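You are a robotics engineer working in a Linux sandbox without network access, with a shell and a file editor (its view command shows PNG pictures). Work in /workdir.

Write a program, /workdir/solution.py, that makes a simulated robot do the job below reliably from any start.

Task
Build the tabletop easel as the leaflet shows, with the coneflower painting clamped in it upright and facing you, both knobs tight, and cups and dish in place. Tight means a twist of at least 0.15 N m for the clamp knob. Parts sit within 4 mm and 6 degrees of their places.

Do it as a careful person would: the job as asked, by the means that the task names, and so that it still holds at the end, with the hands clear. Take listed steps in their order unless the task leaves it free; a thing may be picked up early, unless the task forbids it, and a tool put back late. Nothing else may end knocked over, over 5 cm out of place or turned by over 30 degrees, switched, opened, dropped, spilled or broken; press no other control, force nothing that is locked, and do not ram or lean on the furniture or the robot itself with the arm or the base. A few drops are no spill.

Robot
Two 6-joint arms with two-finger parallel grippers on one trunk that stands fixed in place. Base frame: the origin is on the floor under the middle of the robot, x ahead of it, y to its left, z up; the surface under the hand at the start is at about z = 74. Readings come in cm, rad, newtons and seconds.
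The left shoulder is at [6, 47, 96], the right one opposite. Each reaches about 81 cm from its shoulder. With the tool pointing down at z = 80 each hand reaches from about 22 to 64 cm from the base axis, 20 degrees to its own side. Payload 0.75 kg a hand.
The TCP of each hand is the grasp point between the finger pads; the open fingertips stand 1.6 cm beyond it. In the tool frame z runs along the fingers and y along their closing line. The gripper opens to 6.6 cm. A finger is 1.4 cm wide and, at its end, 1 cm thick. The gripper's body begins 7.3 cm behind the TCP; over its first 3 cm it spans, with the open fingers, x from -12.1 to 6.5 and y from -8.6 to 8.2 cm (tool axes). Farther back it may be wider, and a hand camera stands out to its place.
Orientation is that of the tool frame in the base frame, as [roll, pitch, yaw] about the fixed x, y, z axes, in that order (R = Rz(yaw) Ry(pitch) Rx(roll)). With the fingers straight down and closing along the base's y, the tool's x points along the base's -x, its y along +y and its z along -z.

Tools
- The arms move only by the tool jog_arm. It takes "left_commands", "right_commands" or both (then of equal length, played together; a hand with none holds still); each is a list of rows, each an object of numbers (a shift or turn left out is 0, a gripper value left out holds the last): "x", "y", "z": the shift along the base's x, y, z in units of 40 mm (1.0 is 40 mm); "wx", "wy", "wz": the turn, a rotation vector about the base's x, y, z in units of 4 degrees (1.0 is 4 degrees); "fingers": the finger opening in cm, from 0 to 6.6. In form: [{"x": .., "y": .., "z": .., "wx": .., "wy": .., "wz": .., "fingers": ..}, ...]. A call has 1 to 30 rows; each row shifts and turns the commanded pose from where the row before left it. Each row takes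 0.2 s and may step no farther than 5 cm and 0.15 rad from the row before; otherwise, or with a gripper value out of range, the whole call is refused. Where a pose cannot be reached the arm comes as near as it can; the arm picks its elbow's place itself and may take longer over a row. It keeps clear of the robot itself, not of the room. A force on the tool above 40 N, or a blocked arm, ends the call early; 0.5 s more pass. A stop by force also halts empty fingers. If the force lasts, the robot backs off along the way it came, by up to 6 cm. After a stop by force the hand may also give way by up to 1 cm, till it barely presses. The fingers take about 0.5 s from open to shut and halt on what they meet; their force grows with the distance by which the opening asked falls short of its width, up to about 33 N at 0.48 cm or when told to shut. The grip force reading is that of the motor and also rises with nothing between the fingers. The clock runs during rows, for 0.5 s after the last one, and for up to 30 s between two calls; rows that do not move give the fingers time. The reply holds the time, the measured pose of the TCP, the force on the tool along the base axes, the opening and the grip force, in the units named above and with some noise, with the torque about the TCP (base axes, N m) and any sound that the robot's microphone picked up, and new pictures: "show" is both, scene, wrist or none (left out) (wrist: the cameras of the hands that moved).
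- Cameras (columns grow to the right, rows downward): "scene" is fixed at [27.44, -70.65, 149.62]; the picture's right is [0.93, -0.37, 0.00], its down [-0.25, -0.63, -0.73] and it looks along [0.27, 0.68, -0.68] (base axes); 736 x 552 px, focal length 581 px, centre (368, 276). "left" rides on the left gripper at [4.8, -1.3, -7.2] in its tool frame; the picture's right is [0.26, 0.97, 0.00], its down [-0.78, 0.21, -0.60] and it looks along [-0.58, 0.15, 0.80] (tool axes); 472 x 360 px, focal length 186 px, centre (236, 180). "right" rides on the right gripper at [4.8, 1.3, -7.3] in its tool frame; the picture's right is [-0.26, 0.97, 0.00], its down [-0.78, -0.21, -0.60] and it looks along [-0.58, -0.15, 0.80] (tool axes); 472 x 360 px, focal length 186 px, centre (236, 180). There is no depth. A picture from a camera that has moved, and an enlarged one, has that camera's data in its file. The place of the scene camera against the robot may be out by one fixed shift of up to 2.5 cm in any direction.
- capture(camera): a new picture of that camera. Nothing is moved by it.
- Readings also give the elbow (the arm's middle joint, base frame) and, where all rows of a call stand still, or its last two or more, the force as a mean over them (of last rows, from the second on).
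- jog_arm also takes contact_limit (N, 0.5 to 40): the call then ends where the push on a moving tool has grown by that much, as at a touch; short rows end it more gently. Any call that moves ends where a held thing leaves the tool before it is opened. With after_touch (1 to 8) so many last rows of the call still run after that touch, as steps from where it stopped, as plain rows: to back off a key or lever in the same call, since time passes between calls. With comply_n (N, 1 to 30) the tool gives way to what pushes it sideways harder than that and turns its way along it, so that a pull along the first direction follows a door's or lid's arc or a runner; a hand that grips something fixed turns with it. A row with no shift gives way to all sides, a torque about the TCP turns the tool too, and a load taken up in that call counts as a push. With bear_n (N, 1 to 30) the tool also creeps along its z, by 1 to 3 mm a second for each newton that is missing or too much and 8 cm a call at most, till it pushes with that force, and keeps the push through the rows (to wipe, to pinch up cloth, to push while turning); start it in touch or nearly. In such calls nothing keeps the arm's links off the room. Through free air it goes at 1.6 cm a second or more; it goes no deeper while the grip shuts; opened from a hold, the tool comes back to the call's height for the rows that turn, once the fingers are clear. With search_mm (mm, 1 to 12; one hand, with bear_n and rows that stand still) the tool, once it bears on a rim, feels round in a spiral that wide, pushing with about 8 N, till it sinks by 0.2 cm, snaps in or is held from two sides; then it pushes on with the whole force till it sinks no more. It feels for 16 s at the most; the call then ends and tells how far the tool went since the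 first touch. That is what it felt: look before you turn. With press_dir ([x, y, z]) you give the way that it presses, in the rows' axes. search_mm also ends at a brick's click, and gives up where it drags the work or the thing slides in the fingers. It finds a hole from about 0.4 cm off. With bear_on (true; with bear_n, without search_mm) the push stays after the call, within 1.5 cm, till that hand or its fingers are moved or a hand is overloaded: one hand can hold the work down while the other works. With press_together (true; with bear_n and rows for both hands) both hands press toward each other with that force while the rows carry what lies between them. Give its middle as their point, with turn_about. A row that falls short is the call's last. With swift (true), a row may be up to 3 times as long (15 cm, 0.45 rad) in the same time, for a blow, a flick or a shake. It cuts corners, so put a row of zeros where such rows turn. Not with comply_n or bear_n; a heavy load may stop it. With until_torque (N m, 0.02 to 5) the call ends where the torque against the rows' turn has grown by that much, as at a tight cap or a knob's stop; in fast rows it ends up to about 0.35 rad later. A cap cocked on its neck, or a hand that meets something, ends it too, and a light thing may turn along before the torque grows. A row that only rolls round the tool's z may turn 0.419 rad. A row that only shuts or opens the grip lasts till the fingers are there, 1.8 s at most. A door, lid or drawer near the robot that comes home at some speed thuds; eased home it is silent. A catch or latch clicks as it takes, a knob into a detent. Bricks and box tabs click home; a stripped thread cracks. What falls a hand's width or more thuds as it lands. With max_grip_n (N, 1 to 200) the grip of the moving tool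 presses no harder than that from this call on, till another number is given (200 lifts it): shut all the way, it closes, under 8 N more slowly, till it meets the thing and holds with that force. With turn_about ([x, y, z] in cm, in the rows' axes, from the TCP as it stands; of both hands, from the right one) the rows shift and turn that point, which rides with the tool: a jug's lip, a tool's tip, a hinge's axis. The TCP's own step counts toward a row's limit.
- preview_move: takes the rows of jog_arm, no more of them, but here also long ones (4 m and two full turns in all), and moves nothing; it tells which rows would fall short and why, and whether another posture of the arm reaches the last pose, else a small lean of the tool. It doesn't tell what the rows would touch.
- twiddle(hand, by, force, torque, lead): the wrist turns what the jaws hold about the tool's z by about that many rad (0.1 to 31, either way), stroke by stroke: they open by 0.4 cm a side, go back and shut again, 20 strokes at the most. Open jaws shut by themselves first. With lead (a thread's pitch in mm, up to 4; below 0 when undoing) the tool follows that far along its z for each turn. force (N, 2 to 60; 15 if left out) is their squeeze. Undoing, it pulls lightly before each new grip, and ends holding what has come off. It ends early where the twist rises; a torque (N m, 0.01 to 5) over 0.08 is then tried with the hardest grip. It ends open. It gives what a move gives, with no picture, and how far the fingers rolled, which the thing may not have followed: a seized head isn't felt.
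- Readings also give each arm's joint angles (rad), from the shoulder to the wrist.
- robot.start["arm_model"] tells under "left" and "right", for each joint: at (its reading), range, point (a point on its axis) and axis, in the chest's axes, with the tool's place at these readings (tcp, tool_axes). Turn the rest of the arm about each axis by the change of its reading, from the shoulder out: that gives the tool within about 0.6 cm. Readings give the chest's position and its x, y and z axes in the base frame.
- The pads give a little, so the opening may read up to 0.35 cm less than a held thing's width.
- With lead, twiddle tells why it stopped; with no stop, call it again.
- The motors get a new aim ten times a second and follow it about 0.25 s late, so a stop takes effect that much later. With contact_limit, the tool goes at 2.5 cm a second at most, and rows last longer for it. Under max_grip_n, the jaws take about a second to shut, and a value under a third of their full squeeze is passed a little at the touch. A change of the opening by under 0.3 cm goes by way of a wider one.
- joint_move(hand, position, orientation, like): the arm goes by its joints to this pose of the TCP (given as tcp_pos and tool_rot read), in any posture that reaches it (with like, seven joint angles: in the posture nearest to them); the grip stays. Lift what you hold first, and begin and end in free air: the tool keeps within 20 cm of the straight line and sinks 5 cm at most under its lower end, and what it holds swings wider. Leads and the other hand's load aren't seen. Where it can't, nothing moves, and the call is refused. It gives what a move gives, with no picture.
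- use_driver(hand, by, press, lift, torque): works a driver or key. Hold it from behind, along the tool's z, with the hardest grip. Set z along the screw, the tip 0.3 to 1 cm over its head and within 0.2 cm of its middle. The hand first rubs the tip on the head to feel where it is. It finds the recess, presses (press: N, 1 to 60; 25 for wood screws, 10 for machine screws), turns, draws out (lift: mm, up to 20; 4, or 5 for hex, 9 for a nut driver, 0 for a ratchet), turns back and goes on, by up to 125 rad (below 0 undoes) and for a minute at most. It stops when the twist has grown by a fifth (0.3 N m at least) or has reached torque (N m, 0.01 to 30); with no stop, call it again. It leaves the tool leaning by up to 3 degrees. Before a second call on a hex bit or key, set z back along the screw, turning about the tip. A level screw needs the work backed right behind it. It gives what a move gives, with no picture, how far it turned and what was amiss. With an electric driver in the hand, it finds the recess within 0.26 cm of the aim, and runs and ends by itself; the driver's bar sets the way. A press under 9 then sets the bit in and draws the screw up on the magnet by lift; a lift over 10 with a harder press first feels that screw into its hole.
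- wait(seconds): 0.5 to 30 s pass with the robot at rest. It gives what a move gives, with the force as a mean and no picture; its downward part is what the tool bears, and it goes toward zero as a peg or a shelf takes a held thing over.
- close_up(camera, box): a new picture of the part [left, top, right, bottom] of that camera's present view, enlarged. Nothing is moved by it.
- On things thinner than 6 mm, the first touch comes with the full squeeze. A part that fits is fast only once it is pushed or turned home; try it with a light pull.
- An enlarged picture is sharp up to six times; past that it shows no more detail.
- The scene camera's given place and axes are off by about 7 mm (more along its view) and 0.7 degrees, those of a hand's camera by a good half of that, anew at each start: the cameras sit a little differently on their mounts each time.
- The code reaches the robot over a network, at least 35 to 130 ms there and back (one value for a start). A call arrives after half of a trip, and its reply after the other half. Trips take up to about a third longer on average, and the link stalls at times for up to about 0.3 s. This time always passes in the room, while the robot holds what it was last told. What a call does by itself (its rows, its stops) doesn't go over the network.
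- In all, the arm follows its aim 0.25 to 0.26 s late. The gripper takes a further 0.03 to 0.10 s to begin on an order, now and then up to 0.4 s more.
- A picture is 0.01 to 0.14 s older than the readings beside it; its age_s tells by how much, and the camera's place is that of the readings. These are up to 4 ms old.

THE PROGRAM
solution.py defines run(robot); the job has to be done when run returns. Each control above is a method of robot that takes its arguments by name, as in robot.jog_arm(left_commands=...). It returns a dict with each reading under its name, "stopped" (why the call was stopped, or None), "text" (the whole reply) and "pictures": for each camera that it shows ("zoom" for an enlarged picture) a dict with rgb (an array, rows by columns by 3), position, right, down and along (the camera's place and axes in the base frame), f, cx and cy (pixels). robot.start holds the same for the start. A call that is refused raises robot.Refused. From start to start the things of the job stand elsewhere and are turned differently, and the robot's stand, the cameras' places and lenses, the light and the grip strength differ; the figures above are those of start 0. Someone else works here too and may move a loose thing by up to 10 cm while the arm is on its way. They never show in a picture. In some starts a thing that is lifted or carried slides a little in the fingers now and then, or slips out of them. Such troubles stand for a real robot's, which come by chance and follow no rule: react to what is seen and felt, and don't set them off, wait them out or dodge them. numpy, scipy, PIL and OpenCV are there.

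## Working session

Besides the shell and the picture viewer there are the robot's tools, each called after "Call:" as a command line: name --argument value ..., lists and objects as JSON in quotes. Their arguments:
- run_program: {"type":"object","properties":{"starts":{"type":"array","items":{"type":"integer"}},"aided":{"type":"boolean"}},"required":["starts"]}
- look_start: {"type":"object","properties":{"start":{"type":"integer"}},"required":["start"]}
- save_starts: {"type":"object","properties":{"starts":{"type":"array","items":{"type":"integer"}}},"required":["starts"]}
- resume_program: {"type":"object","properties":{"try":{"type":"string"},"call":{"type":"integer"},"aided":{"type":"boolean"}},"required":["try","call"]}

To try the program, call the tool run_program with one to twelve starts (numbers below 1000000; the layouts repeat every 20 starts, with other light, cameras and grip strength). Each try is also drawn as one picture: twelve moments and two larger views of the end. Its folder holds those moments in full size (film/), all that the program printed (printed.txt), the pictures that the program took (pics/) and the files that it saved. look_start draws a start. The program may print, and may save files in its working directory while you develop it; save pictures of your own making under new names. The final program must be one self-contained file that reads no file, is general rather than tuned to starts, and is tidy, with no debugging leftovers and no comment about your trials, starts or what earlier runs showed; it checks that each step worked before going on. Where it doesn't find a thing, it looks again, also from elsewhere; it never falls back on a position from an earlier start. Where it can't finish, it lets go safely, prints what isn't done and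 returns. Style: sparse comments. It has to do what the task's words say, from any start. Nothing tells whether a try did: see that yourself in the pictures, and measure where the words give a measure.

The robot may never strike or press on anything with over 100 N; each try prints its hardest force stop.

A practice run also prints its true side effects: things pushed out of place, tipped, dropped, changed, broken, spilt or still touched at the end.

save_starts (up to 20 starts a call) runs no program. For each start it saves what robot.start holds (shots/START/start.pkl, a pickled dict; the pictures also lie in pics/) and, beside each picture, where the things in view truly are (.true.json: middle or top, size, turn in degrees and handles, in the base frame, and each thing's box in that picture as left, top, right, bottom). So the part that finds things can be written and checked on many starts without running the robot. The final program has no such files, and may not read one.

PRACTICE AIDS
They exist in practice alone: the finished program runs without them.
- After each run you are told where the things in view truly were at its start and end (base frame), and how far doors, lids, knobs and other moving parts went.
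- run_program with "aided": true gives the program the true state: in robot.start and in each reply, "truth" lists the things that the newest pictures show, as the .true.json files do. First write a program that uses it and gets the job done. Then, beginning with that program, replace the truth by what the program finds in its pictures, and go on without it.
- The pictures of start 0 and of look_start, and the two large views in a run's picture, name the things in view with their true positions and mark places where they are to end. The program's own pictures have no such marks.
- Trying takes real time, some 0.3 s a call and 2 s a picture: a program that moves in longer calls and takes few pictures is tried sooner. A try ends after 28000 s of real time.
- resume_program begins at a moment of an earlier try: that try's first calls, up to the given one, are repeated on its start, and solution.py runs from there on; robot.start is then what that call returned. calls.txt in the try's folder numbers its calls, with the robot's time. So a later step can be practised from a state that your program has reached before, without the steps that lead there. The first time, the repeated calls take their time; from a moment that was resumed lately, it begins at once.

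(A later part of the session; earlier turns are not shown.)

```bash
cd /workdir && cat src/a_geom.py src/b_parts.py
```

```text
"""Builds the tabletop easel. Lengths are in cm, poses are 4 x 4 matrices in a world tied to the board."""
import functools
import itertools

import cv2
import numpy as np
from numpy.linalg import inv, norm
from scipy.sparse.csgraph import dijkstra
from scipy.spatial import ConvexHull
from scipy.spatial.transform import Rotation

X, Y, Z = np.eye(3)
EYE = np.eye(4)
DEG = np.pi / 180
RANDOM = np.random.default_rng(0)
cv2.setNumThreads(1)


class Mishap(Exception):
    """A step did not work out and has to be tried again."""


# ---------------------------------------------------------------- geometry

def first(row):
    return row[0]


def unit(v):
    return np.asarray(v, float) / (norm(v, axis=-1, keepdims=True) + 1e-12)


def skew(v):
    return np.cross(np.eye(3), np.asarray(v, float)[..., None, :])


def rot(vec):
    angle = norm(vec, axis=-1)[..., None, None]
    k = skew(vec) / (angle + 1e-12)
    return np.eye(3) + np.sin(angle) * k + (1 - np.cos(angle)) * k @ k


def rotvec(R):
    return Rotation.from_matrix(R[:3, :3]).as_rotvec()


def pose(p=(0, 0, 0), R=np.eye(3)):
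    T = np.zeros(np.broadcast_shapes(np.shape(p)[:-1], R.shape[:-2]) + (4, 4))
    T[..., :3, :3], T[..., :3, 3], T[..., 3, 3] = R, p, 1
    return T


def shift(x=0.0, y=0.0, z=0.0):
    return pose(np.stack(np.broadcast_arrays(x, y, z), -1))


def turn(axis, degrees, about=np.zeros(3)):
    R = rot(unit(axis) * np.asarray(degrees)[..., None] * DEG)
    return pose(about - R @ np.asarray(about, float), R)


def facing(z, y):
    """The rotation with this z axis and its y axis as near as can be to y."""
    z = unit(z)
    x = unit(np.cross(y, z))
    return np.stack(np.broadcast_arrays(x, np.cross(z, x), z), -1)


def nudge(six):
    return pose(six[..., :3], rot(six[..., 3:]))


def offset(T):
    return np.r_[T[:3, 3], rotvec(T)]


def apply(T, points):
    points = np.asarray(points, float)
    return points @ T[..., :3, :3].swapaxes(-1, -2) + (T[..., None, :3, 3] if points.ndim > 1 else T[..., :3, 3])


def adjoint(T):
    A = np.zeros((6, 6))
    A[:3, :3] = A[3:, 3:] = T[:3, :3]
    A[:3, 3:] = skew(T[:3, 3]) @ T[:3, :3]
    return A


def apart(A, B):
    """Distance and angle in degrees between two poses."""
    cosine = (np.sum(A[..., :3, :3] * B[..., :3, :3], (-1, -2)) - 1) / 2
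    return norm(A[..., :3, 3] - B[..., :3, 3], axis=-1), np.arccos(np.clip(cosine, -1, 1)) / DEG


def between(a, b):
    return np.arccos(np.clip(np.sum(unit(a) * unit(b), -1), -1, 1)) / DEG


def blend(A, B, t):
    return A @ nudge(offset(inv(A) @ B) * np.asarray(t)[..., None])


def swing(a, b):
    """The smallest rotation that takes direction a to direction b."""
    return rot(unit(np.cross(a, b) + 1e-9 * np.cross(a, (0.6, 0.8, 0.1))) * between(a, b)[..., None] * DEG)


def heading(T):
    return np.arctan2(T[1, 0] - T[0, 1], T[0, 0] + T[1, 1]) / DEG


def box(xs, ys, zs):
    return np.array(list(itertools.product(xs, ys, zs)), float)


def prism(outline, zs):
    return np.array([(x, y, z) for x, y in outline for z in zs], float)


def lathe(profile, x=0.0, y=0.0, sides=24):
    angles = np.arange(sides) * 2 * np.pi / sides
    grow = 2 / (1 + np.cos(np.pi / sides))
    return np.array([(x + grow * r * np.cos(a), y + grow * r * np.sin(a), z) for r, z in profile for a in angles])


def octagon(hx, hy, cut):
    return [(sx * x, sy * y) for sx in (-1, 1) for sy in (-1, 1) for x, y in ((hx, hy - cut), (hx - cut, hy))]


class Convex:
    def __init__(self, corners):
        hull = ConvexHull(corners)
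        self.corners = corners[hull.vertices]
        planes = hull.equations[np.unique(hull.equations.round(5) + 0.0, axis=0, return_index=True)[1]]
        self.n, self.d = planes[:, :3], planes[:, 3]
        self.centre, self.half = (corners.min(0) + corners.max(0)) / 2, np.ptp(corners, axis=0) / 2
        self.radius = norm(corners - self.centre, axis=1).max()
        self.round = self.half[0] if len(planes) > 12 and np.isclose(*self.half[:2]) else 0.0
        edges = {}
        for i, (face, others) in enumerate(zip(hull.simplices, hull.neighbors)):
            for k, j in enumerate(others):
                n1, n2 = hull.equations[i, :3], hull.equations[j, :3]
                if n1 @ n2 < 0.9999:
                    edges[tuple(sorted(np.delete(face, k)))] = n1, n2
        self.edges = [(corners[a], corners[b], *edges[a, b]) for a, b in sorted(edges)]

    def depth(self, points):
        """Negative inside; outside, no more than the true distance."""
        return (points @ self.n.T + self.d).max(-1)

    def distance(self, points):
        """From the box or the cylinder that holds this solid."""
        out = np.abs(points - self.centre) - self.half + (self.round, self.round, 0)
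        flat = np.hypot(*np.maximum(out[:, :2], 0).T) + np.minimum(out[:, :2].max(1), 0) - self.round
        return np.hypot(np.maximum(flat, 0), np.maximum(out[:, 2], 0)) + np.minimum(np.maximum(flat, out[:, 2]), 0)

    def span(self, eye, rays):
        """Where the rays eye + t * ray enter and leave."""
        rate = rays @ self.n.T
        t = -(self.n @ eye + self.d) / np.where(np.abs(rate) < 1e-9, 1e-9, rate)
        return np.where(rate <= -1e-9, t, -np.inf).max(1), np.where(rate > -1e-9, t, np.inf).min(1)

    def balls(self):
        """Rows of centre and radius that fill the solid, and its corners."""
        r = self.half.min()
        grid = box(*(np.linspace(r - h, h - r, int(np.ceil(2 * (h - r) / max(1.5 * r, 1.3))) + 1) for h in self.half))
        corners = box(*[(-1, 1)] * 3) * (self.half - np.array((0.3, 0.3, 0)) * self.round)
        return np.vstack([np.c_[grid + self.centre, np.full(len(grid), r)], np.c_[corners + self.centre, np.zeros(8)]])


class Shape:
    """Convex solids less convex holes, with points along the edges that a camera may see."""

    def __init__(self, solids, holes=(), step=0.15, blur=0.02, keep=None):
        self.blur = blur
        self.solids, self.holes = [Convex(c) for c in solids], [Convex(c) for c in holes]
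        self.corners = np.vstack([s.corners for s in self.solids])
        self.centre = (self.corners.min(0) + self.corners.max(0)) / 2
        self.radius = norm(self.corners - self.centre, axis=1).max()
        if step:
            self.trace_edges(step, keep)

    def trace_edges(self, step, keep):
        rows = []
        for piece in self.solids + self.holes:
            for a, b, n1, n2 in piece.edges:
                soft = n1 @ n2 > 0.6
                if not (soft and piece in self.holes):
                    count = int(norm(b - a) / step + 0.437) or 1
                    points = a + np.outer((np.arange(count) + 0.5) / count, b - a)
                    rows.append(np.c_[points, np.tile(np.r_[unit(b - a), n1, n2, soft], (count, 1))])
        rows = np.vstack(rows)
        P, along, n1 = rows[:, :3], rows[:, 3:6], rows[:, 6:9]
        ring = np.arange(12) * np.pi / 6 + 0.13
        filled = np.mean([self.inside(P + 0.02 * (np.cos(a) * n1 + np.sin(a) * np.cross(along, n1))) for a in ring], 0)
        rows = rows[np.where(rows[:, 12] > 0, filled < 0.55, np.abs(filled - 0.5) > 0.1) & (filled > 0) & (filled < 1)]
        rows = rows[keep(rows[:, :3])] if keep else rows
        self.P, self.along, self.n1, self.n2 = np.split(rows[:, :12], 4, axis=1)
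        self.soft = rows[:, 12] > 0

    def balls(self):
        return np.vstack([s.balls() for s in self.solids])

    def inside(self, points):
        hit = np.any([s.depth(points) < 0 for s in self.solids], 0)
        for hole in self.holes:
            hit &= hole.depth(points) > 0
        return hit

    def hides(self, eye, points):
        """Which points lie behind this shape as seen from eye (all in the shape's frame)."""
        rays = points - eye
        length = norm(rays, axis=1)
        rays = rays / length[:, None]
        hidden = np.zeros(len(points), bool)
        for solid in self.solids:
            to = solid.centre - eye
            near = np.flatnonzero(~hidden & (to @ to - (rays @ to) ** 2 < solid.radius ** 2))
            if len(near):
                t0, t1 = solid.span(eye, rays[near])
                t0, t1 = np.maximum(t0, 0.3), np.minimum(t1, length[near] - 0.01)
                near, t0, t1 = near[t1 > t0], t0[t1 > t0], t1[t1 > t0]
                through = t1 - t0
                for hole in self.holes if len(near) else ():
                    h0, h1 = hole.span(eye, rays[near])
                    through -= np.maximum(np.minimum(h1, t1) - np.maximum(h0, t0), 0)
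                hidden[near] = through > 0.02
        return hidden


class Body:
    """A frame that may carry a shape and ride on a parent."""

    def __init__(self, name, shape=None, local=EYE, parent=None):
        self.name, self.shape, self.local, self.parent = name, shape, local, parent

    @property
    def T(self):
        return self.local if self.parent is None else self.parent.T @ self.local

    @property
    def centre(self):
        return apply(self.T, self.shape.centre)

    def chain(self):
        return [self] + (self.parent.chain() if self.parent else [])

    def basis(self):
        """The twists, in its own axes, of its uncertain coordinates."""
        return np.eye(6)

    def move(self, step):
        self.local = self.local @ nudge(step)


def clearance(centres, radii, bodies, cap=3.0):
    """For each set of balls, how near it comes to the bodies."""
    flat, radii = centres.reshape(-1, 3), np.broadcast_to(radii, centres.shape[:-1]).ravel()
    gaps = np.full(len(flat), cap)
    if len(flat):
        low, high = (flat - radii[:, None] - cap).T.copy(), (flat + radii[:, None] + cap).T.copy()
        lowest, highest = low.min(1), high.max(1)
        for body in bodies:
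            T = body.T
            corners = apply(T, body.shape.corners)
            a, b = corners.min(0), corners.max(0)
            if np.all(a < highest) and np.all(b > lowest):
                near = np.flatnonzero((low[2] < b[2]) & (high[1] > a[1]) & (low[1] < b[1]) & (high[0] > a[0])
                                      & (low[0] < b[0]) & (high[2] > a[2]))
                local = (flat[near] - T[:3, 3]) @ T[:3, :3]
                for solid in body.shape.solids if len(near) else ():
                    gaps[near] = np.minimum(gaps[near], solid.distance(local) - radii[near])
    return gaps.reshape(centres.shape[:-1]).min(-1)


def hidden(eye, points, bodies):
    covered, rays = np.zeros(len(points), bool), unit(points - eye)
    for body in bodies:
        T = body.T
        to = apply(T, body.shape.centre) - eye
        near = np.flatnonzero(~covered & (to @ to - np.maximum(rays @ to, 0) ** 2 < body.shape.radius ** 2))
        if len(near):
            covered[near] = body.shape.hides((eye - T[:3, 3]) @ T[:3, :3], (points[near] - T[:3, 3]) @ T[:3, :3])
    return covered


# ---------------------------------------------------------------- what is known how well

def spread(cm, degrees):
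    """A pose covariance from one or three figures each for shift and turn."""
    return np.diag(np.r_[np.broadcast_to(cm, 3), np.broadcast_to(degrees, 3) * DEG] ** 2)


class Belief:
    """The joint covariance of all uncertain bodies: the arms' errors, the cameras' mounts and the parts."""

    def __init__(self):
        self.slots, self.P = {}, np.zeros((0, 0))

    def forget(self, body, cov, frame=None):
        if body not in self.slots:
            self.slots[body] = slice(len(self.P), len(self.P) + len(cov))
            self.P = np.pad(self.P, (0, len(cov)))
        self.P[self.slots[body]] = self.P[:, self.slots[body]] = 0
        self.loosen(body, cov, frame)

    def loosen(self, body, cov, frame=None):
        """Adds cov, given in the body's own axes or in those of a frame."""
        if frame is not None:
            to_body = adjoint(inv(body.T) @ frame)
            cov = to_body @ cov @ to_body.T
        self.P[self.slots[body], self.slots[body]] += cov

    def rates(self, body, other, frame):
        """How the body moves against the other, as a twist in frame, with each coordinate."""
        rates, back = np.zeros((6, len(self.P))), inv(frame)
        mine, theirs = body.chain(), other.chain() if other else []
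        for link in set(mine) ^ set(theirs):
            if link in self.slots:
                rates[:, self.slots[link]] = (1 if link in mine else -1) * adjoint(back @ link.T) @ link.basis()
        return rates

    def attach(self, body, parent):
        """Lets the body ride on another parent from now on."""
        change = np.eye(len(self.P))
        change[self.slots[body]] = self.rates(body, parent, body.T)
        self.P = change @ self.P @ change.T
        body.local, body.parent = (body.T if parent is None else inv(parent.T) @ body.T), parent

    def doubt(self, body, other, frame):
        rates = self.rates(body, other, frame)
        return np.sqrt(np.diag(rates @ self.P @ rates.T))

    def move(self, step):
        for body, slot in self.slots.items():
            if step[slot].any():
                body.move(step[slot])

    def save(self):
        return self.P.copy(), [(body, dict(vars(body))) for body in self.slots]

    def restore(self, saved):
        self.P = saved[0].copy()
        for body, state in saved[1]:
            vars(body).update(state)


# ---------------------------------------------------------------- the kit and the gripper
# Each part has x towards the easel's back, y to its left and z up, as it sits in the finished easel.

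TABLE_Z, BOARD_Z = 74.0, 75.1
PLATE, SPAN, LEAN = 1.75, 5.5, 12.0
SOCKET, SHAFT, STUD, PEG_HOLE = 3.65, 23.3, 25.4, 6.5
FRAME = shift(2.19, 0, 2.24) @ turn(Y, LEAN)
SIDES = (1, -1)


def socket_block(y):
    top = apply(FRAME, box((-1.49, 1.49), (y - 1.785, y + 1.785), (SOCKET,)))
    return np.vstack([top, top - np.outer(top[:, 2] - PLATE, FRAME[:3, 2] / FRAME[2, 2])])


def bar(xs, zs, half=8.8):
    return box(xs, (-half, half), zs)


def slots():
    return [box((-0.77, 0.77), (s * SPAN - 1.07, s * SPAN + 1.07), (0, 1.6)) for s in SIDES]


RESTS = ([box((-9.5, -2.5), (y - 0.39, y + 0.39), (0, 1.4)) for y in (28.72, 36.72)]
         + [box((x - 0.39, x + 0.39), (13.4, 21.4), (0, 0.8)) for x in (-10, 5)]
         + [box((-3.9, -1.72), (y - 0.39, y + 0.39), (0, 1.2)) for y in (-16, -31)]
         + [box((11.7, 13.5), (s * 3.5 - 0.9, s * 3.5 + 0.9), (0, 2.2)) for s in SIDES])
SHAPES = {
    'board': Shape([box((-16.5, 16.5), (-42, 42), (TABLE_Z - BOARD_Z, 0))], step=0.4, blur=0.2),
    'rests': Shape(RESTS, [lathe([(0.33, 0.5), (0.33, 2.2)], 12.6, s * 3.5) for s in SIDES], blur=0.05),
    'leaflet': Shape([box((0, 0.3), (-21, 21), (0, 29.7))], step=0.5, blur=0.2),
    'base': Shape([box((-9.65, 9.65), (-10.5, 10.5), (0, PLATE))] + [socket_block(s * SPAN) for s in SIDES],
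                  [apply(FRAME @ shift(y=s * SPAN), bar((-0.72, 0.72), (0, SOCKET), 1.02)) for s in SIDES]
                  + [lathe([(2.19, PLATE - 0.7), (2.19, PLATE)], -6.365, s * 7.21) for s in SIDES]
                  + [bar((-8.65, -4.08), (PLATE - 0.7, PLATE), 3.39)]),
    'upright': Shape([bar((-0.69, 0.69), (0, SHAFT), 0.99), lathe([(0.285, SHAFT), (0.285, STUD)], sides=12)],
                     [apply(shift(z=PEG_HOLE) @ turn(Y, 90), lathe([(0.33, -0.7), (0.33, 0.7)], sides=16))], step=0.1),
    'peg': Shape([lathe([(0.62, 0), (0.7, 0.08), (0.7, 1.42), (0.62, 1.5)]),
                  lathe([(0.17, -2), (0.285, -1.82), (0.285, 0)], sides=16)], step=0.06),
    'ledge': Shape([bar((-3.6, 1.5), (0, 1.6)), bar((-3.6, -3.15), (1.6, 2.28)), bar((-1.9, -1.45), (1.6, 2.28))], slots()),
    'painting': Shape([bar((-0.2, 0.2), (0, 11), 8)]),
    'clamp': Shape([bar((-1.9, 1.5), (0, 1.6)), bar((-1.9, -1.45), (-0.7, 0))], slots()),
    'rail': Shape([bar((-1.2, 1.2), (0, 1.2), 7.5)], [lathe([(0.39, 0), (0.39, 1.2)], 0, s * SPAN, 16) for s in SIDES]),
    'knob': Shape([lathe([(1.25, 0.42), (1.34, 0.52), (1.34, 1.5), (1.25, 1.6)]), lathe([(0.75, 0), (0.75, 0.42)])],
                  [lathe([(0.32, 0), (0.32, 1.6)], sides=16)], step=0.1, blur=0.04),
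    'cup': Shape([lathe([(1.9, 0), (2.1, 0.2), (2.1, 3.6)])], [lathe([(1.95, 0.3), (1.95, 3.6)])], blur=0.05),
    'dish': Shape([np.vstack([prism(octagon(2.2, 3.3, 0.3), (0.15, 1.72)), prism(octagon(2.05, 3.15, 0.25), (0,))])],
                  [box((-1.9, 1.9), (-3, 3), (0.3, 1.72))], blur=0.08),
}


def tip_shape(side):
    """The edges of a finger that the hand's own camera sees."""
    wedge = np.vstack([box((-0.21, 0.815), (0.02, 0.08), (1.56,)), box((-2.51, 2.07), (0.636, 3.13), (-5,))])
    window = np.vstack([box((0.173,), (0.188, 0.932), (-0.265,)), box((-1.5, 1.136), (0.633, 3.133), (-5,))])

    def telling(P):
        inner = side * P[:, 1] < 0.04 + 0.094 * (1.56 - P[:, 2])
        near = P[:, 0] > 0.77 + 0.191 * (1.56 - P[:, 2])
        return (P[:, 2] > np.where(P[:, 0] < 0.17, -4.6, np.where(inner, -3.2, -2))) & (inner | near)

    return Shape([wedge * (1, side, 1)], [window * (1, side, 1)], step=0.08, keep=telling)


def finger_section(back):
    return box((-0.25 - 0.36 * back, 0.85 + 0.2 * back + 0.9 * (back > 6)),
               (0.08 * min(back, 6.5), min(0.1 + 0.47 * back, 3.2)), (1.6 - back,))


def gripper_shape(side):
    return Shape([box((-2.3, 2.3), (-8.6, 8.6), (-10, -7.3)), box((-3.1, 3.1), (-3.9, 3.9), (-17, -7.8)),
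                  box((-12.1, -3), (-2.3, 2.3), (-14, -7.6)), box((3, 6.5), (-2.7 * side, 0.1 * side), (-10, -7.4)),
                  box((-2.7, 2.7), (-2.7, 2.7), (-23, -17))], step=None)


PAD = np.array((0.3, 0, 1.0))
CUTS = (0, 0.7, 1.5, 2.6, 4, 5.6, 7.2)
TIPS = {s: tip_shape(s) for s in SIDES}
FINGERS = {s: Shape([np.vstack([finger_section(a), finger_section(b)]) * (1, s, 1) for a, b in zip(CUTS, CUTS[1:])], step=None)
           for s in SIDES}
FINGER_BALLS = np.array([(*corner, 0) for back in CUTS for corner in finger_section(back)]
                        + [(*finger_section(b).mean(0), 0.2 * b) for b in (1.1, 2, 3.2, 4.7, 6.4)])
WRIST_BALLS = np.array([(0, 0, -20, 4.6)])
FOREARM_BALLS = np.array([(x, 0, 0, 4.8) for x in range(2, 30, 5)])
UPPER_ARM = Shape([box((-3, 7), (-4, 4), (0, 33))], step=None)
FOREARM = Shape([box((-3, 17), (-4.3, 4.3), (-3, 3)), box((17, 32), (-3.4, 3.4), (-2.8, 2.8))], step=None)
MOUNTS = {1: nudge(np.array((4.8, -1.3, -7.33, -0.5445, -0.4177, 1.2643))),
          -1: nudge(np.array((4.8, 1.3, -7.33, -0.4497, -0.5806, 1.759)))}
TRUNK = Shape([box((-30, 18), (-62, 62), (0, 84.5)), box((-30, -4), (-32, 32), (84, 160))], step=None)
ROOM = Shape([box((-20.7, 46), (-70, 70), (-9, TABLE_Z - BOARD_Z)), box((-60, 46), (72, 90), (-9, 90)),
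              box((26, 46), (-70, 70), (44, 90))], step=None)
```

```bash
cd /workdir && cat src/e_arm.py src/f_bench.py
```

```text
# ---------------------------------------------------------------- the arms

AXES = (Z, Y, Y, X, Y, X)
LINKS = (EYE, EYE, shift(5.955, 0, 30) @ turn(Y, -90), shift(30), EYE, EYE)
FLANGE = shift(19.97) @ turn(Y, 90)
PLAY = np.array([1.5, 12.5, 6.5, 2.5, 3.5, 2.0]) * 1e-3
GIVE = np.array([0, 2.6, 2.0, 9.0, 8.0, 0]) * 1e-3
WANDER = np.array([0.9, 0.9, 1.0, 1.5, 1.5, 1.2]) * 1e-3
PACE = np.array([3.0, 3.0, 2.5, 1.0, 1.2, 0.8])
OPEN = 6.6


def spin(axis, angles):
    i, j = (np.argmax(axis) + 1) % 3, (np.argmax(axis) + 2) % 3
    T = np.tile(EYE, np.shape(angles) + (1, 1))
    T[..., i, i] = T[..., j, j] = np.cos(angles)
    T[..., j, i], T[..., i, j] = np.sin(angles), -np.sin(angles)
    return T


def joint_frames(q):
    """The frames of the six joints and of the tool, from the shoulder."""
    frames = [EYE]
    for j in range(6):
        frames.append(frames[-1] @ LINKS[j] @ spin(AXES[j], q[..., j]))
    return frames[1:] + [frames[-1] @ FLANGE]


def joint_angles(T):
    """Both wrist postures that put the tool at T, from the shoulder; NaN where it is out of reach."""
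    wrist, upper = T[..., :3, 3] - 19.97 * T[..., :3, 2], np.hypot(5.955, 30)
    cosine = (np.sum(wrist ** 2, -1) - upper ** 2 - 900) / (60 * upper)
    bend = np.arccos(np.where(np.abs(cosine) < 1, cosine, np.nan))
    yaw, kink = np.arctan2(wrist[..., 1], wrist[..., 0]), np.arctan2(5.955, 30)
    lift = (np.arctan2(norm(wrist[..., :2], axis=-1), wrist[..., 2]) - kink
            - np.arctan2(30 * np.sin(bend), upper + 30 * cosine))
    M = (spin(Z, yaw) @ spin(Y, lift + bend + kink - np.pi / 2)).swapaxes(-1, -2) @ T @ spin(Y, -np.pi / 2)
    pitch = np.arccos(np.clip(M[..., 0, 0], -1, 1))
    return np.stack([np.stack([yaw, lift, bend + kink, np.arctan2(s * M[..., 1, 0], -s * M[..., 2, 0]), s * pitch,
                               np.arctan2(s * M[..., 0, 1], s * M[..., 0, 2])], -1) for s in (1, -1)], -2)


def leeway(q):
    """How far the joints are from their limits."""
    bracket = np.maximum(-np.cos(q[..., 5]) * np.sign(q[..., 4]), 0)
    return np.nan_to_num(np.min([2.2 - np.abs(q[..., 0]), 1.2 - np.abs(q[..., 1]), q[..., 2] - 0.36, 2.75 - q[..., 2],
                                 3.0 - np.abs(q[..., 3]), 3.0 - np.abs(q[..., 5]), q[..., 4] + 1.8,
                                 2.1 - 0.45 * bracket - np.abs(q[..., 4])], 0), nan=-1)


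def sag(q):
    """By how much each joint comes to rest short of its aim under the arm's weight."""
    frames = joint_frames(q)
    weights = ((1, apply(frames[1], (2, 0, 20)), 0.078), (2, apply(frames[2], (13, 0, 0)), 0.074),
               (5, apply(frames[6], (-1, 0, -11)), 0.088))
    moments = [sum(w * np.cross(p - frames[j][..., :3, 3], Z) for link, p, w in weights if link >= j) for j in range(6)]
    return GIVE * np.stack([np.sum(moments[j] * (frames[j][..., :3, :3] @ AXES[j]), -1) for j in range(6)], -1)


def joint_twists(frames):
    back = inv(frames[6])
    return np.array([adjoint(back @ f)[:, 3:] @ axis for f, axis in zip(frames, AXES)]).T


def as_rows(aims):
    T = joint_frames(np.array(aims))[6]
    steps = [np.r_[(b - a)[:3, 3] / 4, rotvec(b @ inv(a)) / DEG / 4] for a, b in zip(T, T[1:])]
    return [dict(zip(('x', 'y', 'z', 'wx', 'wy', 'wz'), map(float, step))) for step in steps]


class Hand(Body):
    """The tool's frame: the joints' readings with a fixed and a wandering error for each."""

    def __init__(self, name, shape, shoulder):
        super().__init__(name, shape, parent=shoulder)
        self.q, self.trim = np.zeros(6), np.zeros(12)

    @property
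    def error(self):
        return self.trim[:6] + self.trim[6:]

    def basis(self):
        return self.twists

    def move(self, step):
        self.trim = self.trim + step
        self.frames = joint_frames(self.q + self.error)
        self.local, self.twists = self.frames[6], np.tile(joint_twists(self.frames), 2)


class Arm:
    def __init__(self, robot, belief, side, trunk):
        self.robot, self.belief, self.side, self.name = robot, belief, side, 'left' if side > 0 else 'right'
        self.signs = np.array([-side, 1, 1, -side, 1, -side])
        self.root = shift(6, 47 * side, 96)
        self.shoulder = Body('shoulder', local=self.root, parent=trunk)
        self.hand = Hand(self.name + ' hand', gripper_shape(side), self.shoulder)
        self.camera = Body(self.name + ' camera', local=MOUNTS[side], parent=self.hand)
        self.tips = [Body('finger', TIPS[s], parent=self.hand) for s in SIDES]
        self.fingers = [Body('finger', FINGERS[s], parent=self.hand) for s in SIDES]
        self.links = [Body('link', shape, parent=self.shoulder) for shape in (UPPER_ARM, FOREARM)]
        self.body_balls = np.vstack([self.hand.shape.balls() + (0, 0, 0, 0.5), WRIST_BALLS])
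        belief.forget(self.shoulder, spread(0.3, 0.3))
        belief.forget(self.hand, np.diag(np.r_[np.array([0.7, 0.7, 0.7, 2.5, 2.5, 2.5]) * DEG, WANDER] ** 2))
        belief.forget(self.camera, spread(0.3, 0.45))
        self.read(robot.start)
        self.held, self.home, self.target, self.aim = None, None, None, self.q + sag(self.q)

    @property
    def q(self):
        return self.hand.q

    @property
    def T(self):
        return self.hand.T

    @property
    def origin(self):
        """Where the next path begins: while the arm presses on something, where it is trying to get to."""
        return self.q if self.target is None else self.target

    @property
    def bodies(self):
        return [self.hand] + self.fingers + self.links

    def bodies_at(self, q, gap=OPEN):
        frames = [self.shoulder.T @ f for f in joint_frames(q + self.hand.error)]
        poses = [frames[6]] + [frames[6] @ shift(y=s * gap / 2) for s in SIDES] + frames[1:3]
        return [Body(body.name, body.shape, T) for body, T in zip(self.bodies, poses)]

    def read(self, reply):
        q = np.delete(reply[self.name + '_joint angles'], 2) * self.signs
        tool = pose(reply[self.name + '_tcp_pos'], Rotation.from_euler('xyz', reply[self.name + '_tool_rot']).as_matrix())
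        frames, weight = joint_frames(q), np.array([0.07, 0.07, 0.07, 1, 1, 1])
        J = joint_twists(frames) * weight[:, None]
        q = q + np.linalg.solve(J.T @ J + np.eye(6), J.T @ (weight * offset(inv(self.root @ frames[6]) @ tool)))
        self.gap, self.force = reply[self.name + '_finger_gap'], np.array(reply[self.name + '_force'])
        kept = np.r_[np.ones(6), np.full(6, np.exp(-norm(q - self.q) / 0.15))]
        slot, P = self.belief.slots[self.hand], self.belief.P
        P[slot] *= kept[:, None]
        P[:, slot] *= kept
        P[slot, slot] += np.diag((1 - kept ** 2) * np.r_[WANDER, WANDER] ** 2)
        self.hand.q = q
        self.hand.move((kept - 1) * self.hand.trim)
        for s, tip, finger in zip(SIDES, self.tips, self.fingers):
            tip.local = finger.local = shift(y=s * self.gap / 2)
        self.links[0].local, self.links[1].local = self.hand.frames[1:3]

    def fk(self, q):
        return self.shoulder.T @ joint_frames(q + self.hand.error)[6]

    def ik(self, T):
        return joint_angles(inv(self.shoulder.T) @ T) - self.hand.error

    def hand_balls(self, gap):
        """Balls round the hand, in the tool's frame."""
        gap = np.asarray(gap, float)[..., None, None]
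        fingers = [FINGER_BALLS * (1, s, 1, 1) + gap * (0, s / 2, 0, 0) for s in SIDES]
        return np.concatenate(fingers + [self.body_balls + 0 * gap], -2)

    def room(self, q, gap, bodies, load=None):
        """How near the arm comes to the bodies at each q; load is a held part's balls in the tool's frame."""
        frames = [self.shoulder.T @ f for f in joint_frames(q + self.hand.error)]
        groups = [(frames[6], self.hand_balls(gap)), (frames[2], FOREARM_BALLS)] + ([] if load is None else [(frames[6], load)])
        centres = np.concatenate([apply(T, balls[..., :3]) for T, balls in groups], -2)
        radii = np.concatenate([np.broadcast_to(balls[..., 3], T.shape[:-2] + balls.shape[-2:-1]) for T, balls in groups], -1)
        return clearance(centres, radii, bodies)

    def load(self):
        if self.held:
            balls = self.held.shape.balls()
            return np.c_[apply(self.held.local, balls[:, :3]), balls[:, 3]]

    def reach(self, tracks, gap, bodies, least=0.0):
        """For tracks of hand poses (N, W, 4, 4): the cost of each, infinite where it won't do, and its joint angles."""
        q = self.ik(tracks)
        spare = np.minimum(leeway(q), np.abs(q[..., 4]) - 0.12).min(1)
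        jump = np.abs(np.diff(q, axis=1, prepend=q[:, :1])).max((1, 3))
        cost = np.where((spare > 0.03) & (jump < 1.0), 0.12 / np.maximum(spare, 0.03) + jump
                        + 0.1 * np.abs(q[:, 0, :, 3]) ** 2 + 0.03 * np.abs(q[:, 0, :, 5]) ** 2, np.inf)
        q, cost = q[np.arange(len(q)), :, cost.argmin(1)], cost.min(1)
        gap, room = np.broadcast_to(gap, cost.shape), np.full(len(cost), 3.0)
        for w in range(q.shape[1]):
            ok = np.isfinite(cost) & (room > least)
            room[ok] = np.minimum(room[ok], self.room(q[ok, w], gap[ok], bodies))
        return np.where(room > least, cost + 0.25 / (np.maximum(room - least, 0) + 0.15), np.inf), q

    def route(self, goal, bodies):
        """A path to the joint angles goal that keeps clear of the bodies, by a lazily checked road map."""
        load, ends = self.load(), np.array([self.q, goal])
        near = np.minimum(self.room(ends, self.gap, bodies, load) - 0.1, 1.5)
        up = self.held.local[:3, 2] if self.held and self.held.name in ('cup', 'dish') else None
        level = 0 if up is None else min((self.fk(ends)[:, 2, :3] @ up).min() - 0.05, 0.8)

        def free(q):
            away = norm((q[:, None] - ends) * PACE, axis=-1)
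            ok = (leeway(q) > min(0, leeway(ends).min() - 0.01)) & (True if up is None else self.fk(q)[:, 2, :3] @ up > level)
            ok[ok] = self.room(q[ok], self.gap, bodies, load) > np.minimum((near + 1.5 * away).min(1), 1.5)[ok]
            return ok

        def passable(a, b):
            q = np.linspace(a, b, int(norm((b - a) * PACE) / 0.08) + 2)
            return free(q[::5]).all() and free(q).all()

        if passable(*ends):
            return [goal]
        for noise in (0.25, 0.5, 0.9):
            T = self.fk(ends)[:, None]
            lifted = self.ik(np.concatenate([shift(z=np.array([4, 9, 16])) @ T, T @ shift(z=np.array([-4, -9, -14]))], 1))
            mixed = ends[0] + np.clip(RANDOM.uniform(-0.2, 1.2, (500, 1)), 0, 1) * (ends[1] - ends[0])
            mixed += RANDOM.normal(size=(500, 6)) * noise * (0.6, 0.7, 0.7, 1, 1, 1) - (0, 0.8 * noise, 0, 0, 0, 0)
            nodes = np.vstack([lifted.reshape(-1, 6), mixed[:160 if up is None else 500]])
            nodes = np.vstack([ends, nodes[free(nodes)][:140]])
            lengths = norm((nodes[:, None] - nodes) * PACE, axis=-1)
            lengths, checked = lengths + 0.25 * lengths ** 1.5 + 0.6, set()
            lengths[0, 1] = lengths[1, 0] = 0
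            for _ in range(150):
                before, path = dijkstra(lengths, indices=0, return_predecessors=True)[1], [1]
                while path[0] > 0:
                    path.insert(0, before[path[0]])
                if path[0] < 0:
                    break
                for a, b in zip(path, path[1:]):
                    if (a, b) not in checked and not passable(nodes[a], nodes[b]):
                        lengths[a, b] = lengths[b, a] = 0
                        break
                    checked.add((a, b))
                else:
                    return list(nodes[path[1:]])
        raise Mishap('no clear way for the %s arm' % self.name)

    def line(self, poses):
        """Joint angles along straight lines of the hand through these poses."""
        path = [self.origin]
        for T in np.reshape(poses, (-1, 4, 4)):
            here = self.fk(path[-1])
            count = int(max(apart(here, T)[0], apart(here, T)[1] / 4)) + 1
            for q in self.ik(blend(here, T, np.arange(1, count + 1) / count)):
                q = q[np.argmin(np.nan_to_num(norm(q - path[-1], axis=1), nan=9))]
                if leeway(q) < -0.05 or np.abs(q - path[-1]).max() > 0.6:
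                    raise Mishap('the %s arm cannot follow a line' % self.name)
                path.append(q)
        return path[1:]

    def aims(self, path, step):
        """Aims for the joints, row by row, that lead them along the path by their sag and friction."""
        knots = np.array([self.origin] + list(path))
        fine = np.vstack([np.linspace(a, b, int(np.abs(b - a).max() / 0.02) + 1, endpoint=False)
                          for a, b in zip(knots, knots[1:])] + [knots[-1]])
        T = joint_frames(fine)[6]
        cm, degrees = apart(T[1:], T[:-1])
        run = np.r_[0, np.cumsum(np.max([cm, degrees / 2.2, np.abs(np.diff(fine, axis=0)).max(1) * 20], 0) + 1e-6)]
        ramp = np.minimum(np.arange(1, 600) * 0.34, 1) * step
        count = next(n for n in range(1, 600) if np.minimum(ramp[:n], ramp[n - 1::-1]).sum() >= run[-1])
        marks = np.r_[0, 0, np.cumsum(np.minimum(ramp[:count], ramp[count - 1::-1]))]
        q = np.stack([np.interp(marks * run[-1] / marks[-1], run, column) for column in fine.T], 1)
        lead = self.aim - sag(self.origin) - self.origin
        excess = lead - np.clip(lead, -PLAY, PLAY)
        leads = [lead - excess + np.clip(0.35 * excess, -0.002, 0.002)]
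        for moving in np.diff(q[1:], axis=0)[np.r_[0, 0:count]]:
            leads.append(np.where(np.abs(moving) > 1e-5, np.sign(moving) * PLAY, np.clip(leads[-1], -PLAY, PLAY)))
        return q + sag(q) + leads

    def send(self, rows, **options):
        reply = self.robot.jog_arm(**{self.name + '_commands': rows}, **options)
        for arm in self.pair:
            arm.read(reply)
        if reply['stopped']:
            self.aim, self.target = self.q, None
            raise Mishap(reply['stopped'])
        return reply

    def drive(self, aims, fingers=None, target=None):
        """Plays the aims, of which the first is the present one."""
        rows, self.aim, self.target = as_rows(aims) + [{}], aims[-1], target
        if fingers is not None:
            rows[0]['fingers'] = float(np.clip(fingers, 0, OPEN))
        for part in np.array_split(rows, (len(rows) + 29) // 30):
            self.send(list(part))

    def follow(self, path, step=3.2, fingers=None, pressing=False):
        self.drive(self.aims(path, step), fingers, path[-1] if pressing else None)

    def settle(self, T, within=0.08, point=np.zeros(3), free=np.zeros(3), tries=6):
        """Brings a point of the tool to its place for the pose T, any error along the direction free counting less."""
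        for _ in range(tries):
            error = apply(self.T, point) - apply(T, point)
            if norm(error - 0.7 * free * (free @ error)) < within and apart(self.T, T)[1] < 8 * within:
                break
            q = self.line(T)[-1]
            aims = self.aims([np.where(np.abs(q - self.q) * PACE > 0.0012, q, self.q)], 1.5)
            # The controller passes over small changes of aim; a brief roll makes it take up the last one.
            self.drive(np.vstack([aims[:-1], aims[-1] - np.copysign((0, 0, 0, 0, 0, 0.02), aims[-1] - self.q), aims[-1]]))

    def slide(self, poses, step=1.5, **options):
        self.follow(self.line(poses), step, **options)

    def grip(self, gap, force=None):
        self.send([{'fingers': float(np.clip(gap, 0, OPEN))}], **({'max_grip_n': force} if force else {}))


# ---------------------------------------------------------------- the bench and looking at it

class Part(Body):
    def __init__(self, name):
        super().__init__(name, SHAPES[name])
        self.found = self.placed = self.level = False

    @property
    def held(self):
        return isinstance(self.parent, Hand)

    @property
    def corners(self):
        return apply(self.T, self.shape.corners)


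class Bench:
    def __init__(self, robot):
        self.robot, self.belief = robot, Belief()
        self.trunk = Body('trunk', TRUNK)
        self.arms = [Arm(robot, self.belief, side, self.trunk) for side in SIDES]
        for arm, other in zip(self.arms, self.arms[::-1]):
            arm.pair, arm.other = self.arms, other
        self.camera = Body('scene camera', local=stated_pose(robot.start['pictures']['scene']), parent=self.trunk)
        self.belief.forget(self.trunk, spread((2.5, 2.5, 0.5), (0.2, 0.2, 1.2)))
        self.belief.forget(self.camera, spread(1.5, 0.8))
        self.board = Body('board', SHAPES['board'], shift(47, 0, BOARD_Z))
        self.rests = Body('rests', SHAPES['rests'], parent=self.board)
        self.leaflet = Body('leaflet', SHAPES['leaflet'], shift(23, 35, TABLE_Z - BOARD_Z) @ turn(Y, 27), self.board)
        self.fixed = [self.board, self.rests, self.leaflet, Body('room', ROOM, parent=self.board), self.trunk]
        self.kit = [Part(name) for name in KIT]
        self.base = self.kit[0]
        for body in [self.leaflet] + self.kit:
            self.belief.forget(body, spread(0, 0))

    @property
    def parts(self):
        return [p for p in self.kit if p.found]

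    def blockers(self):
        return self.fixed[:3] + self.parts

    def obstacles(self, arm, without=()):
        return self.fixed + arm.other.bodies + [p for p in self.parts if p is not arm.held and p not in without]

    def travel(self, arm, q, fingers=None):
        for _ in range(4):
            arm.follow(arm.route(q, self.obstacles(arm)), fingers=fingers)
            if np.abs(arm.q - q).max() < 0.08:
                return
        raise Mishap('the %s arm did not get to its place' % arm.name)

    def park(self, arm):
        """Draws the arm back to where it is least in the scene camera's way."""
        if arm.home is None:
            homes = np.array([(yaw * arm.side, *fold) for yaw in (0, 0.3, -0.5, 0.7, -1.0, 1.2, 1.6)
                              for fold in ((-1.0, 2.15, 0, 1.3, 0), (-1.1, 2.5, 0, 0.5, 0), (-0.6, 0.9, 0, 0.6, 0))])
            points = apply(self.board.T, box(np.arange(-20, 25, 4), np.arange(-46, 50, 4), (1, 20)))
            covered = [hidden(self.camera.T[:3, 3], points, arm.bodies_at(q)).mean() for q in homes]
            cost = covered + 0.0003 * np.arange(len(homes)) + (arm.room(homes, OPEN, self.fixed) < 2.9)
            arm.home = homes[np.argmin(cost)]
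        if norm(arm.q - arm.home) > 0.2:
            self.travel(arm, arm.home)

    def screens(self, arm=None):
        return arm.fingers + arm.other.bodies if arm else self.arms[0].bodies + self.arms[1].bodies + [self.trunk]

    def pixels(self, arm, points):
        """Where the points lie in the whole picture of a hand's camera or the scene's, as shares of its size."""
        whole, camera = self.robot.start['pictures'][arm.name if arm else 'scene'], arm.camera if arm else self.camera
        local = apply(inv(camera.T), points)
        return whole['f'] * local[:, :2] / np.maximum(local[:, 2:], 0.1) / whole['rgb'].shape[1::-1] + 0.5

    def shows(self, arm, points, without=()):
        """The share of the points that a hand's camera or the scene's can see."""
        eye = (arm.camera if arm else self.camera).T[:3, 3]
        covered = hidden(eye, points, self.screens(arm) + [b for b in self.blockers() if b not in without])
        return np.mean(~covered & np.all(np.abs(self.pixels(arm, points) - 0.5) < 0.48, 1))

    def snap(self, arm=None, points=None, most=5.5):
        """A view from a hand's camera or else the scene's, enlarged round the points if there are any."""
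        if points is None:
            return self.crop(arm)
        uv = np.clip(self.pixels(arm, points), 0, 1)
        return self.crop(arm, (uv.min(0) + uv.max(0)) / 2, max(np.ptp(uv, axis=0).max() * 1.15, 1 / most))

    def crop(self, arm, middle=None, share=1.0):
        name = arm.name if arm else 'scene'
        if share < 0.85:
            corner, size = np.clip(middle - share / 2, 0, 1 - share), self.robot.start['pictures'][name]['rgb'].shape[1::-1]
            reply = self.robot.close_up(camera=name, box=[int(v) for v in np.r_[corner * size, (corner + share) * size]])
        else:
            reply = self.robot.capture(camera=name)
        return View(reply['pictures']['zoom' if share < 0.85 else name], arm.camera if arm else self.camera, self.screens(arm))

    def tiles(self):
        """Enlarged scene views that cover the table."""
        uv = self.pixels(None, apply(self.board.T, box(np.arange(-20, 29, 4), np.arange(-48, 53, 4), (-1, 3))))
        uv, views = uv[np.all((uv > 0) & (uv < 1), 1)], []
        middles = box(*[np.linspace(0.2, 0.8, 13)] * 2, (0,))[:, :2]
        while len(uv):
            inside = np.abs(uv - middles[:, None]).max(2) < 0.2001
            best = np.argmax(inside.sum(1) * inside[:, np.argmax(norm(uv - uv.mean(0), axis=1))])
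            views.append(self.crop(None, middles[best], 0.43))
            uv = uv[~inside[best]]
        return views

    def fit(self, views, bodies, least=0.45):
        return fit(self.belief, views, bodies, self.blockers(), least)[0] >= least

    def borne_out(self, views, part):
        """How well the views bear out the part's pose; None if they hardly show it."""
        match = matches(views, part, self.blockers())
        return match.mean() if len(match) > 20 else None

    def orient(self, view, without=()):
        """Places a view's camera by all that lies still in it."""
        return self.fit([view], [self.board, self.rests] + [p for p in self.parts if p not in without and not p.held], 0.35)

    def unsettle(self, part, cm):
        """Allows for the part having stirred by about that much."""
        half, middle = np.ptp(part.shape.corners, axis=0) / 2, part.T @ pose(part.shape.centre)
        if part.held:
            self.belief.loosen(part, spread((cm, 0.1 * cm, cm), (3 * cm, 12 * cm, 2 * cm)), part.parent.T @ pose(PAD))
        elif part.level:
            self.belief.loosen(part, spread((cm, cm, 0.003), (0.01, 0.01, cm / part.shape.radius / DEG)), pose(part.centre))
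        else:
            self.belief.loosen(part, spread(0.7 * cm, cm / np.sqrt(half @ half - half ** 2) / DEG), middle)

    def vantage(self, arm, points, distance, way=-Z, leeway_degrees=35):
        """Joint angles from which a hand's camera sees the points from about that distance along that way."""
        points = np.reshape(points, (-1, 3))
        sights = unit(unit(way) + RANDOM.normal(size=(700, 3)) * leeway_degrees * DEG / 2)
        ranges = distance * RANDOM.uniform(0.85, 1.25, 700)
        R = rot(sights * RANDOM.uniform(-np.pi, np.pi, (700, 1))) @ swing(unit((0, -0.3, 1)), sights)
        cameras = pose(points.mean(0) - sights * ranges[:, None], R)
        bodies = self.obstacles(arm)
        cost, q = arm.reach((cameras @ inv(arm.camera.local))[:, None], OPEN, bodies, 2.0)
        cost += 0.25 * norm((q[:, 0] - arm.q) * PACE, axis=1) + (between(sights, way) / leeway_degrees) ** 2
        best = [i for i in np.argsort(np.nan_to_num(cost, nan=np.inf))[:25] if np.isfinite(cost[i])]
        if not best:
            raise Mishap('the %s hand has no place to look from' % arm.name)
        return q[min(best, key=lambda i: cost[i] + 4 * hidden(cameras[i, :3, 3], points, bodies).mean()), 0]

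    def find_board(self):
        view = self.snap()
        outlines = [Outline(view, body, [self.board], 8) for body in (self.board, self.rests)]
        shifts = box(np.arange(-14, 14.1, 0.7), np.arange(-20, 20.1, 0.7), (0,))
        score = sum(weight * view.edge_score(view.project(apply(o.body.T, o.body.shape.P[o.index]) + shifts[:, None]),
                                             o.normal, 2).mean(1) for o, weight in zip(outlines, (1, 0.3)))
        self.board.local = pose(shifts[np.argmax(score)]) @ self.board.local
        if not self.orient(view):
            raise Mishap('the board was not found')
        self.belief.loosen(self.leaflet, spread((3, 4, 0.05), (0.1, 0.7, 4)), pose(self.leaflet.T[:3, 3]))
        found = any(self.fit([view], [self.leaflet], 0.55) for _ in range(4))
        self.leaflet.local = shift(-1.5 if found else -4) @ self.leaflet.local
        self.belief.forget(self.leaflet, spread(0, 0))

    def ground(self):
        return Ground([self.board, self.rests] + [self.base] * (self.base.placed and self.base.found))

    def adopt(self, part, poses, views):
        """Fits the part from each of these poses, then turned over and laid level, and keeps what is borne out best."""
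        before, results = self.belief.save(), [(0, 0, None, 0, None)]

        def weigh(T, favour, level=False):
            part.local, part.parent, part.found, part.level = T, None, True, level
            self.belief.forget(part, spread(0.04, 0.3))
            self.unsettle(part, 0.25)
            self.fit(views, [part], 0.3)
            match = matches(views, part, self.blockers())
            log('   ',part.name,'%.2f'%favour,len(match),'%.2f %.0f'%(np.sum(match)/(len(match)+1e-9),np.sum(match-.45)),part.T[2,:3].round(2),part.centre.round(1)) #DEV
            if len(match) > 12:
                results.append((favour * np.sum(match - 0.45), match.mean(), part.T, favour, self.belief.save()))
            self.belief.restore(before)

        for T, favour in poses:
            weigh(T, favour)
        _, share, T, favour, _ = max(results, key=first)
        for flip in FLIPS.get(part.name, ()) if share > 0.45 else ():
            weigh(T @ flip, favour * (0.8 if (T @ flip)[2, :3] @ UPS[part.name][0] < -0.5 else 1))
        for _, share, T, favour, _ in sorted(results, key=first)[-2:]:
            level = self.ground().level(part.name, T) if share > 0.45 else None
            if level is not None:
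                weigh(level, 1.25 * favour, True)
        _, share, _, _, best = max(results, key=first)
        if share > 0.58:
            self.belief.restore(best)
        return share > 0.58

    def seek(self, parts, views, near=None):
        """Looks for these parts in the views."""
        search = Search(views, self.board, self.leaflet, self.ground(), [p for p in self.parts if p is not self.base or not p.placed])
        for part in parts:
            for _ in range(2):
                poses, scores = search.candidates(part.name, near, 14)
                if self.adopt(part, [(T, s) for T, s in zip(poses, scores) if s > max(0.65 * scores[0], 0.12)], views):
                    search.known.append(part)
                    sight = unit(part.centre - views[0].camera.T[:3, 3])
                    self.belief.loosen(part, spread((0, 0, 0.05 if part.level else 0.35), 0), pose(part.centre, swing(Z, sight)))
                    break

    def survey(self):
        """Checks that the loose parts lie where they were thought to, and finds those that don't."""
        for arm in self.arms:
            self.park(arm)
        views = self.tiles()
        for view in views:
            self.orient(view)
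        for part in self.parts:
            if not part.held and part.parent is None:
                self.unsettle(part, 0.1)
                self.fit(views, [part], 0.55)
                part.found = (self.borne_out(views, part) or 1) > 0.55
        self.seek([p for p in self.kit if not p.found], views)

    def scan(self, arm, places):
        """Looks at these places on the board with a hand's camera, for the parts that are still missing too."""
        for x, y in places:
            self.travel(arm, self.vantage(arm, apply(self.board.T, (x, y * arm.side, 0)), 34), OPEN)
            view = self.snap(arm)
            if self.orient(view) and len(self.parts) < len(self.kit):
                self.seek([p for p in self.kit if not p.found], [view])

    def gauge_camera(self, arm):
        """Finds how the hand's camera sits, from the fingers at two openings."""
        for gap in (2.0, OPEN):
            arm.grip(gap)
            arm.send([{}])
            view = self.snap(arm)
            view.screens = arm.tips
            fit(self.belief, [view], arm.tips, [])

    def get_bearings(self):
        for arm in self.arms:
            self.park(arm)
        self.find_board()
        for arm in self.arms:
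            arm.home = None
        self.survey()
        for arm in self.arms:
            self.gauge_camera(arm)
            self.scan(arm, ((-8, 8), (14, 10), (12, 32), (-8, 30)))
            self.park(arm)
```

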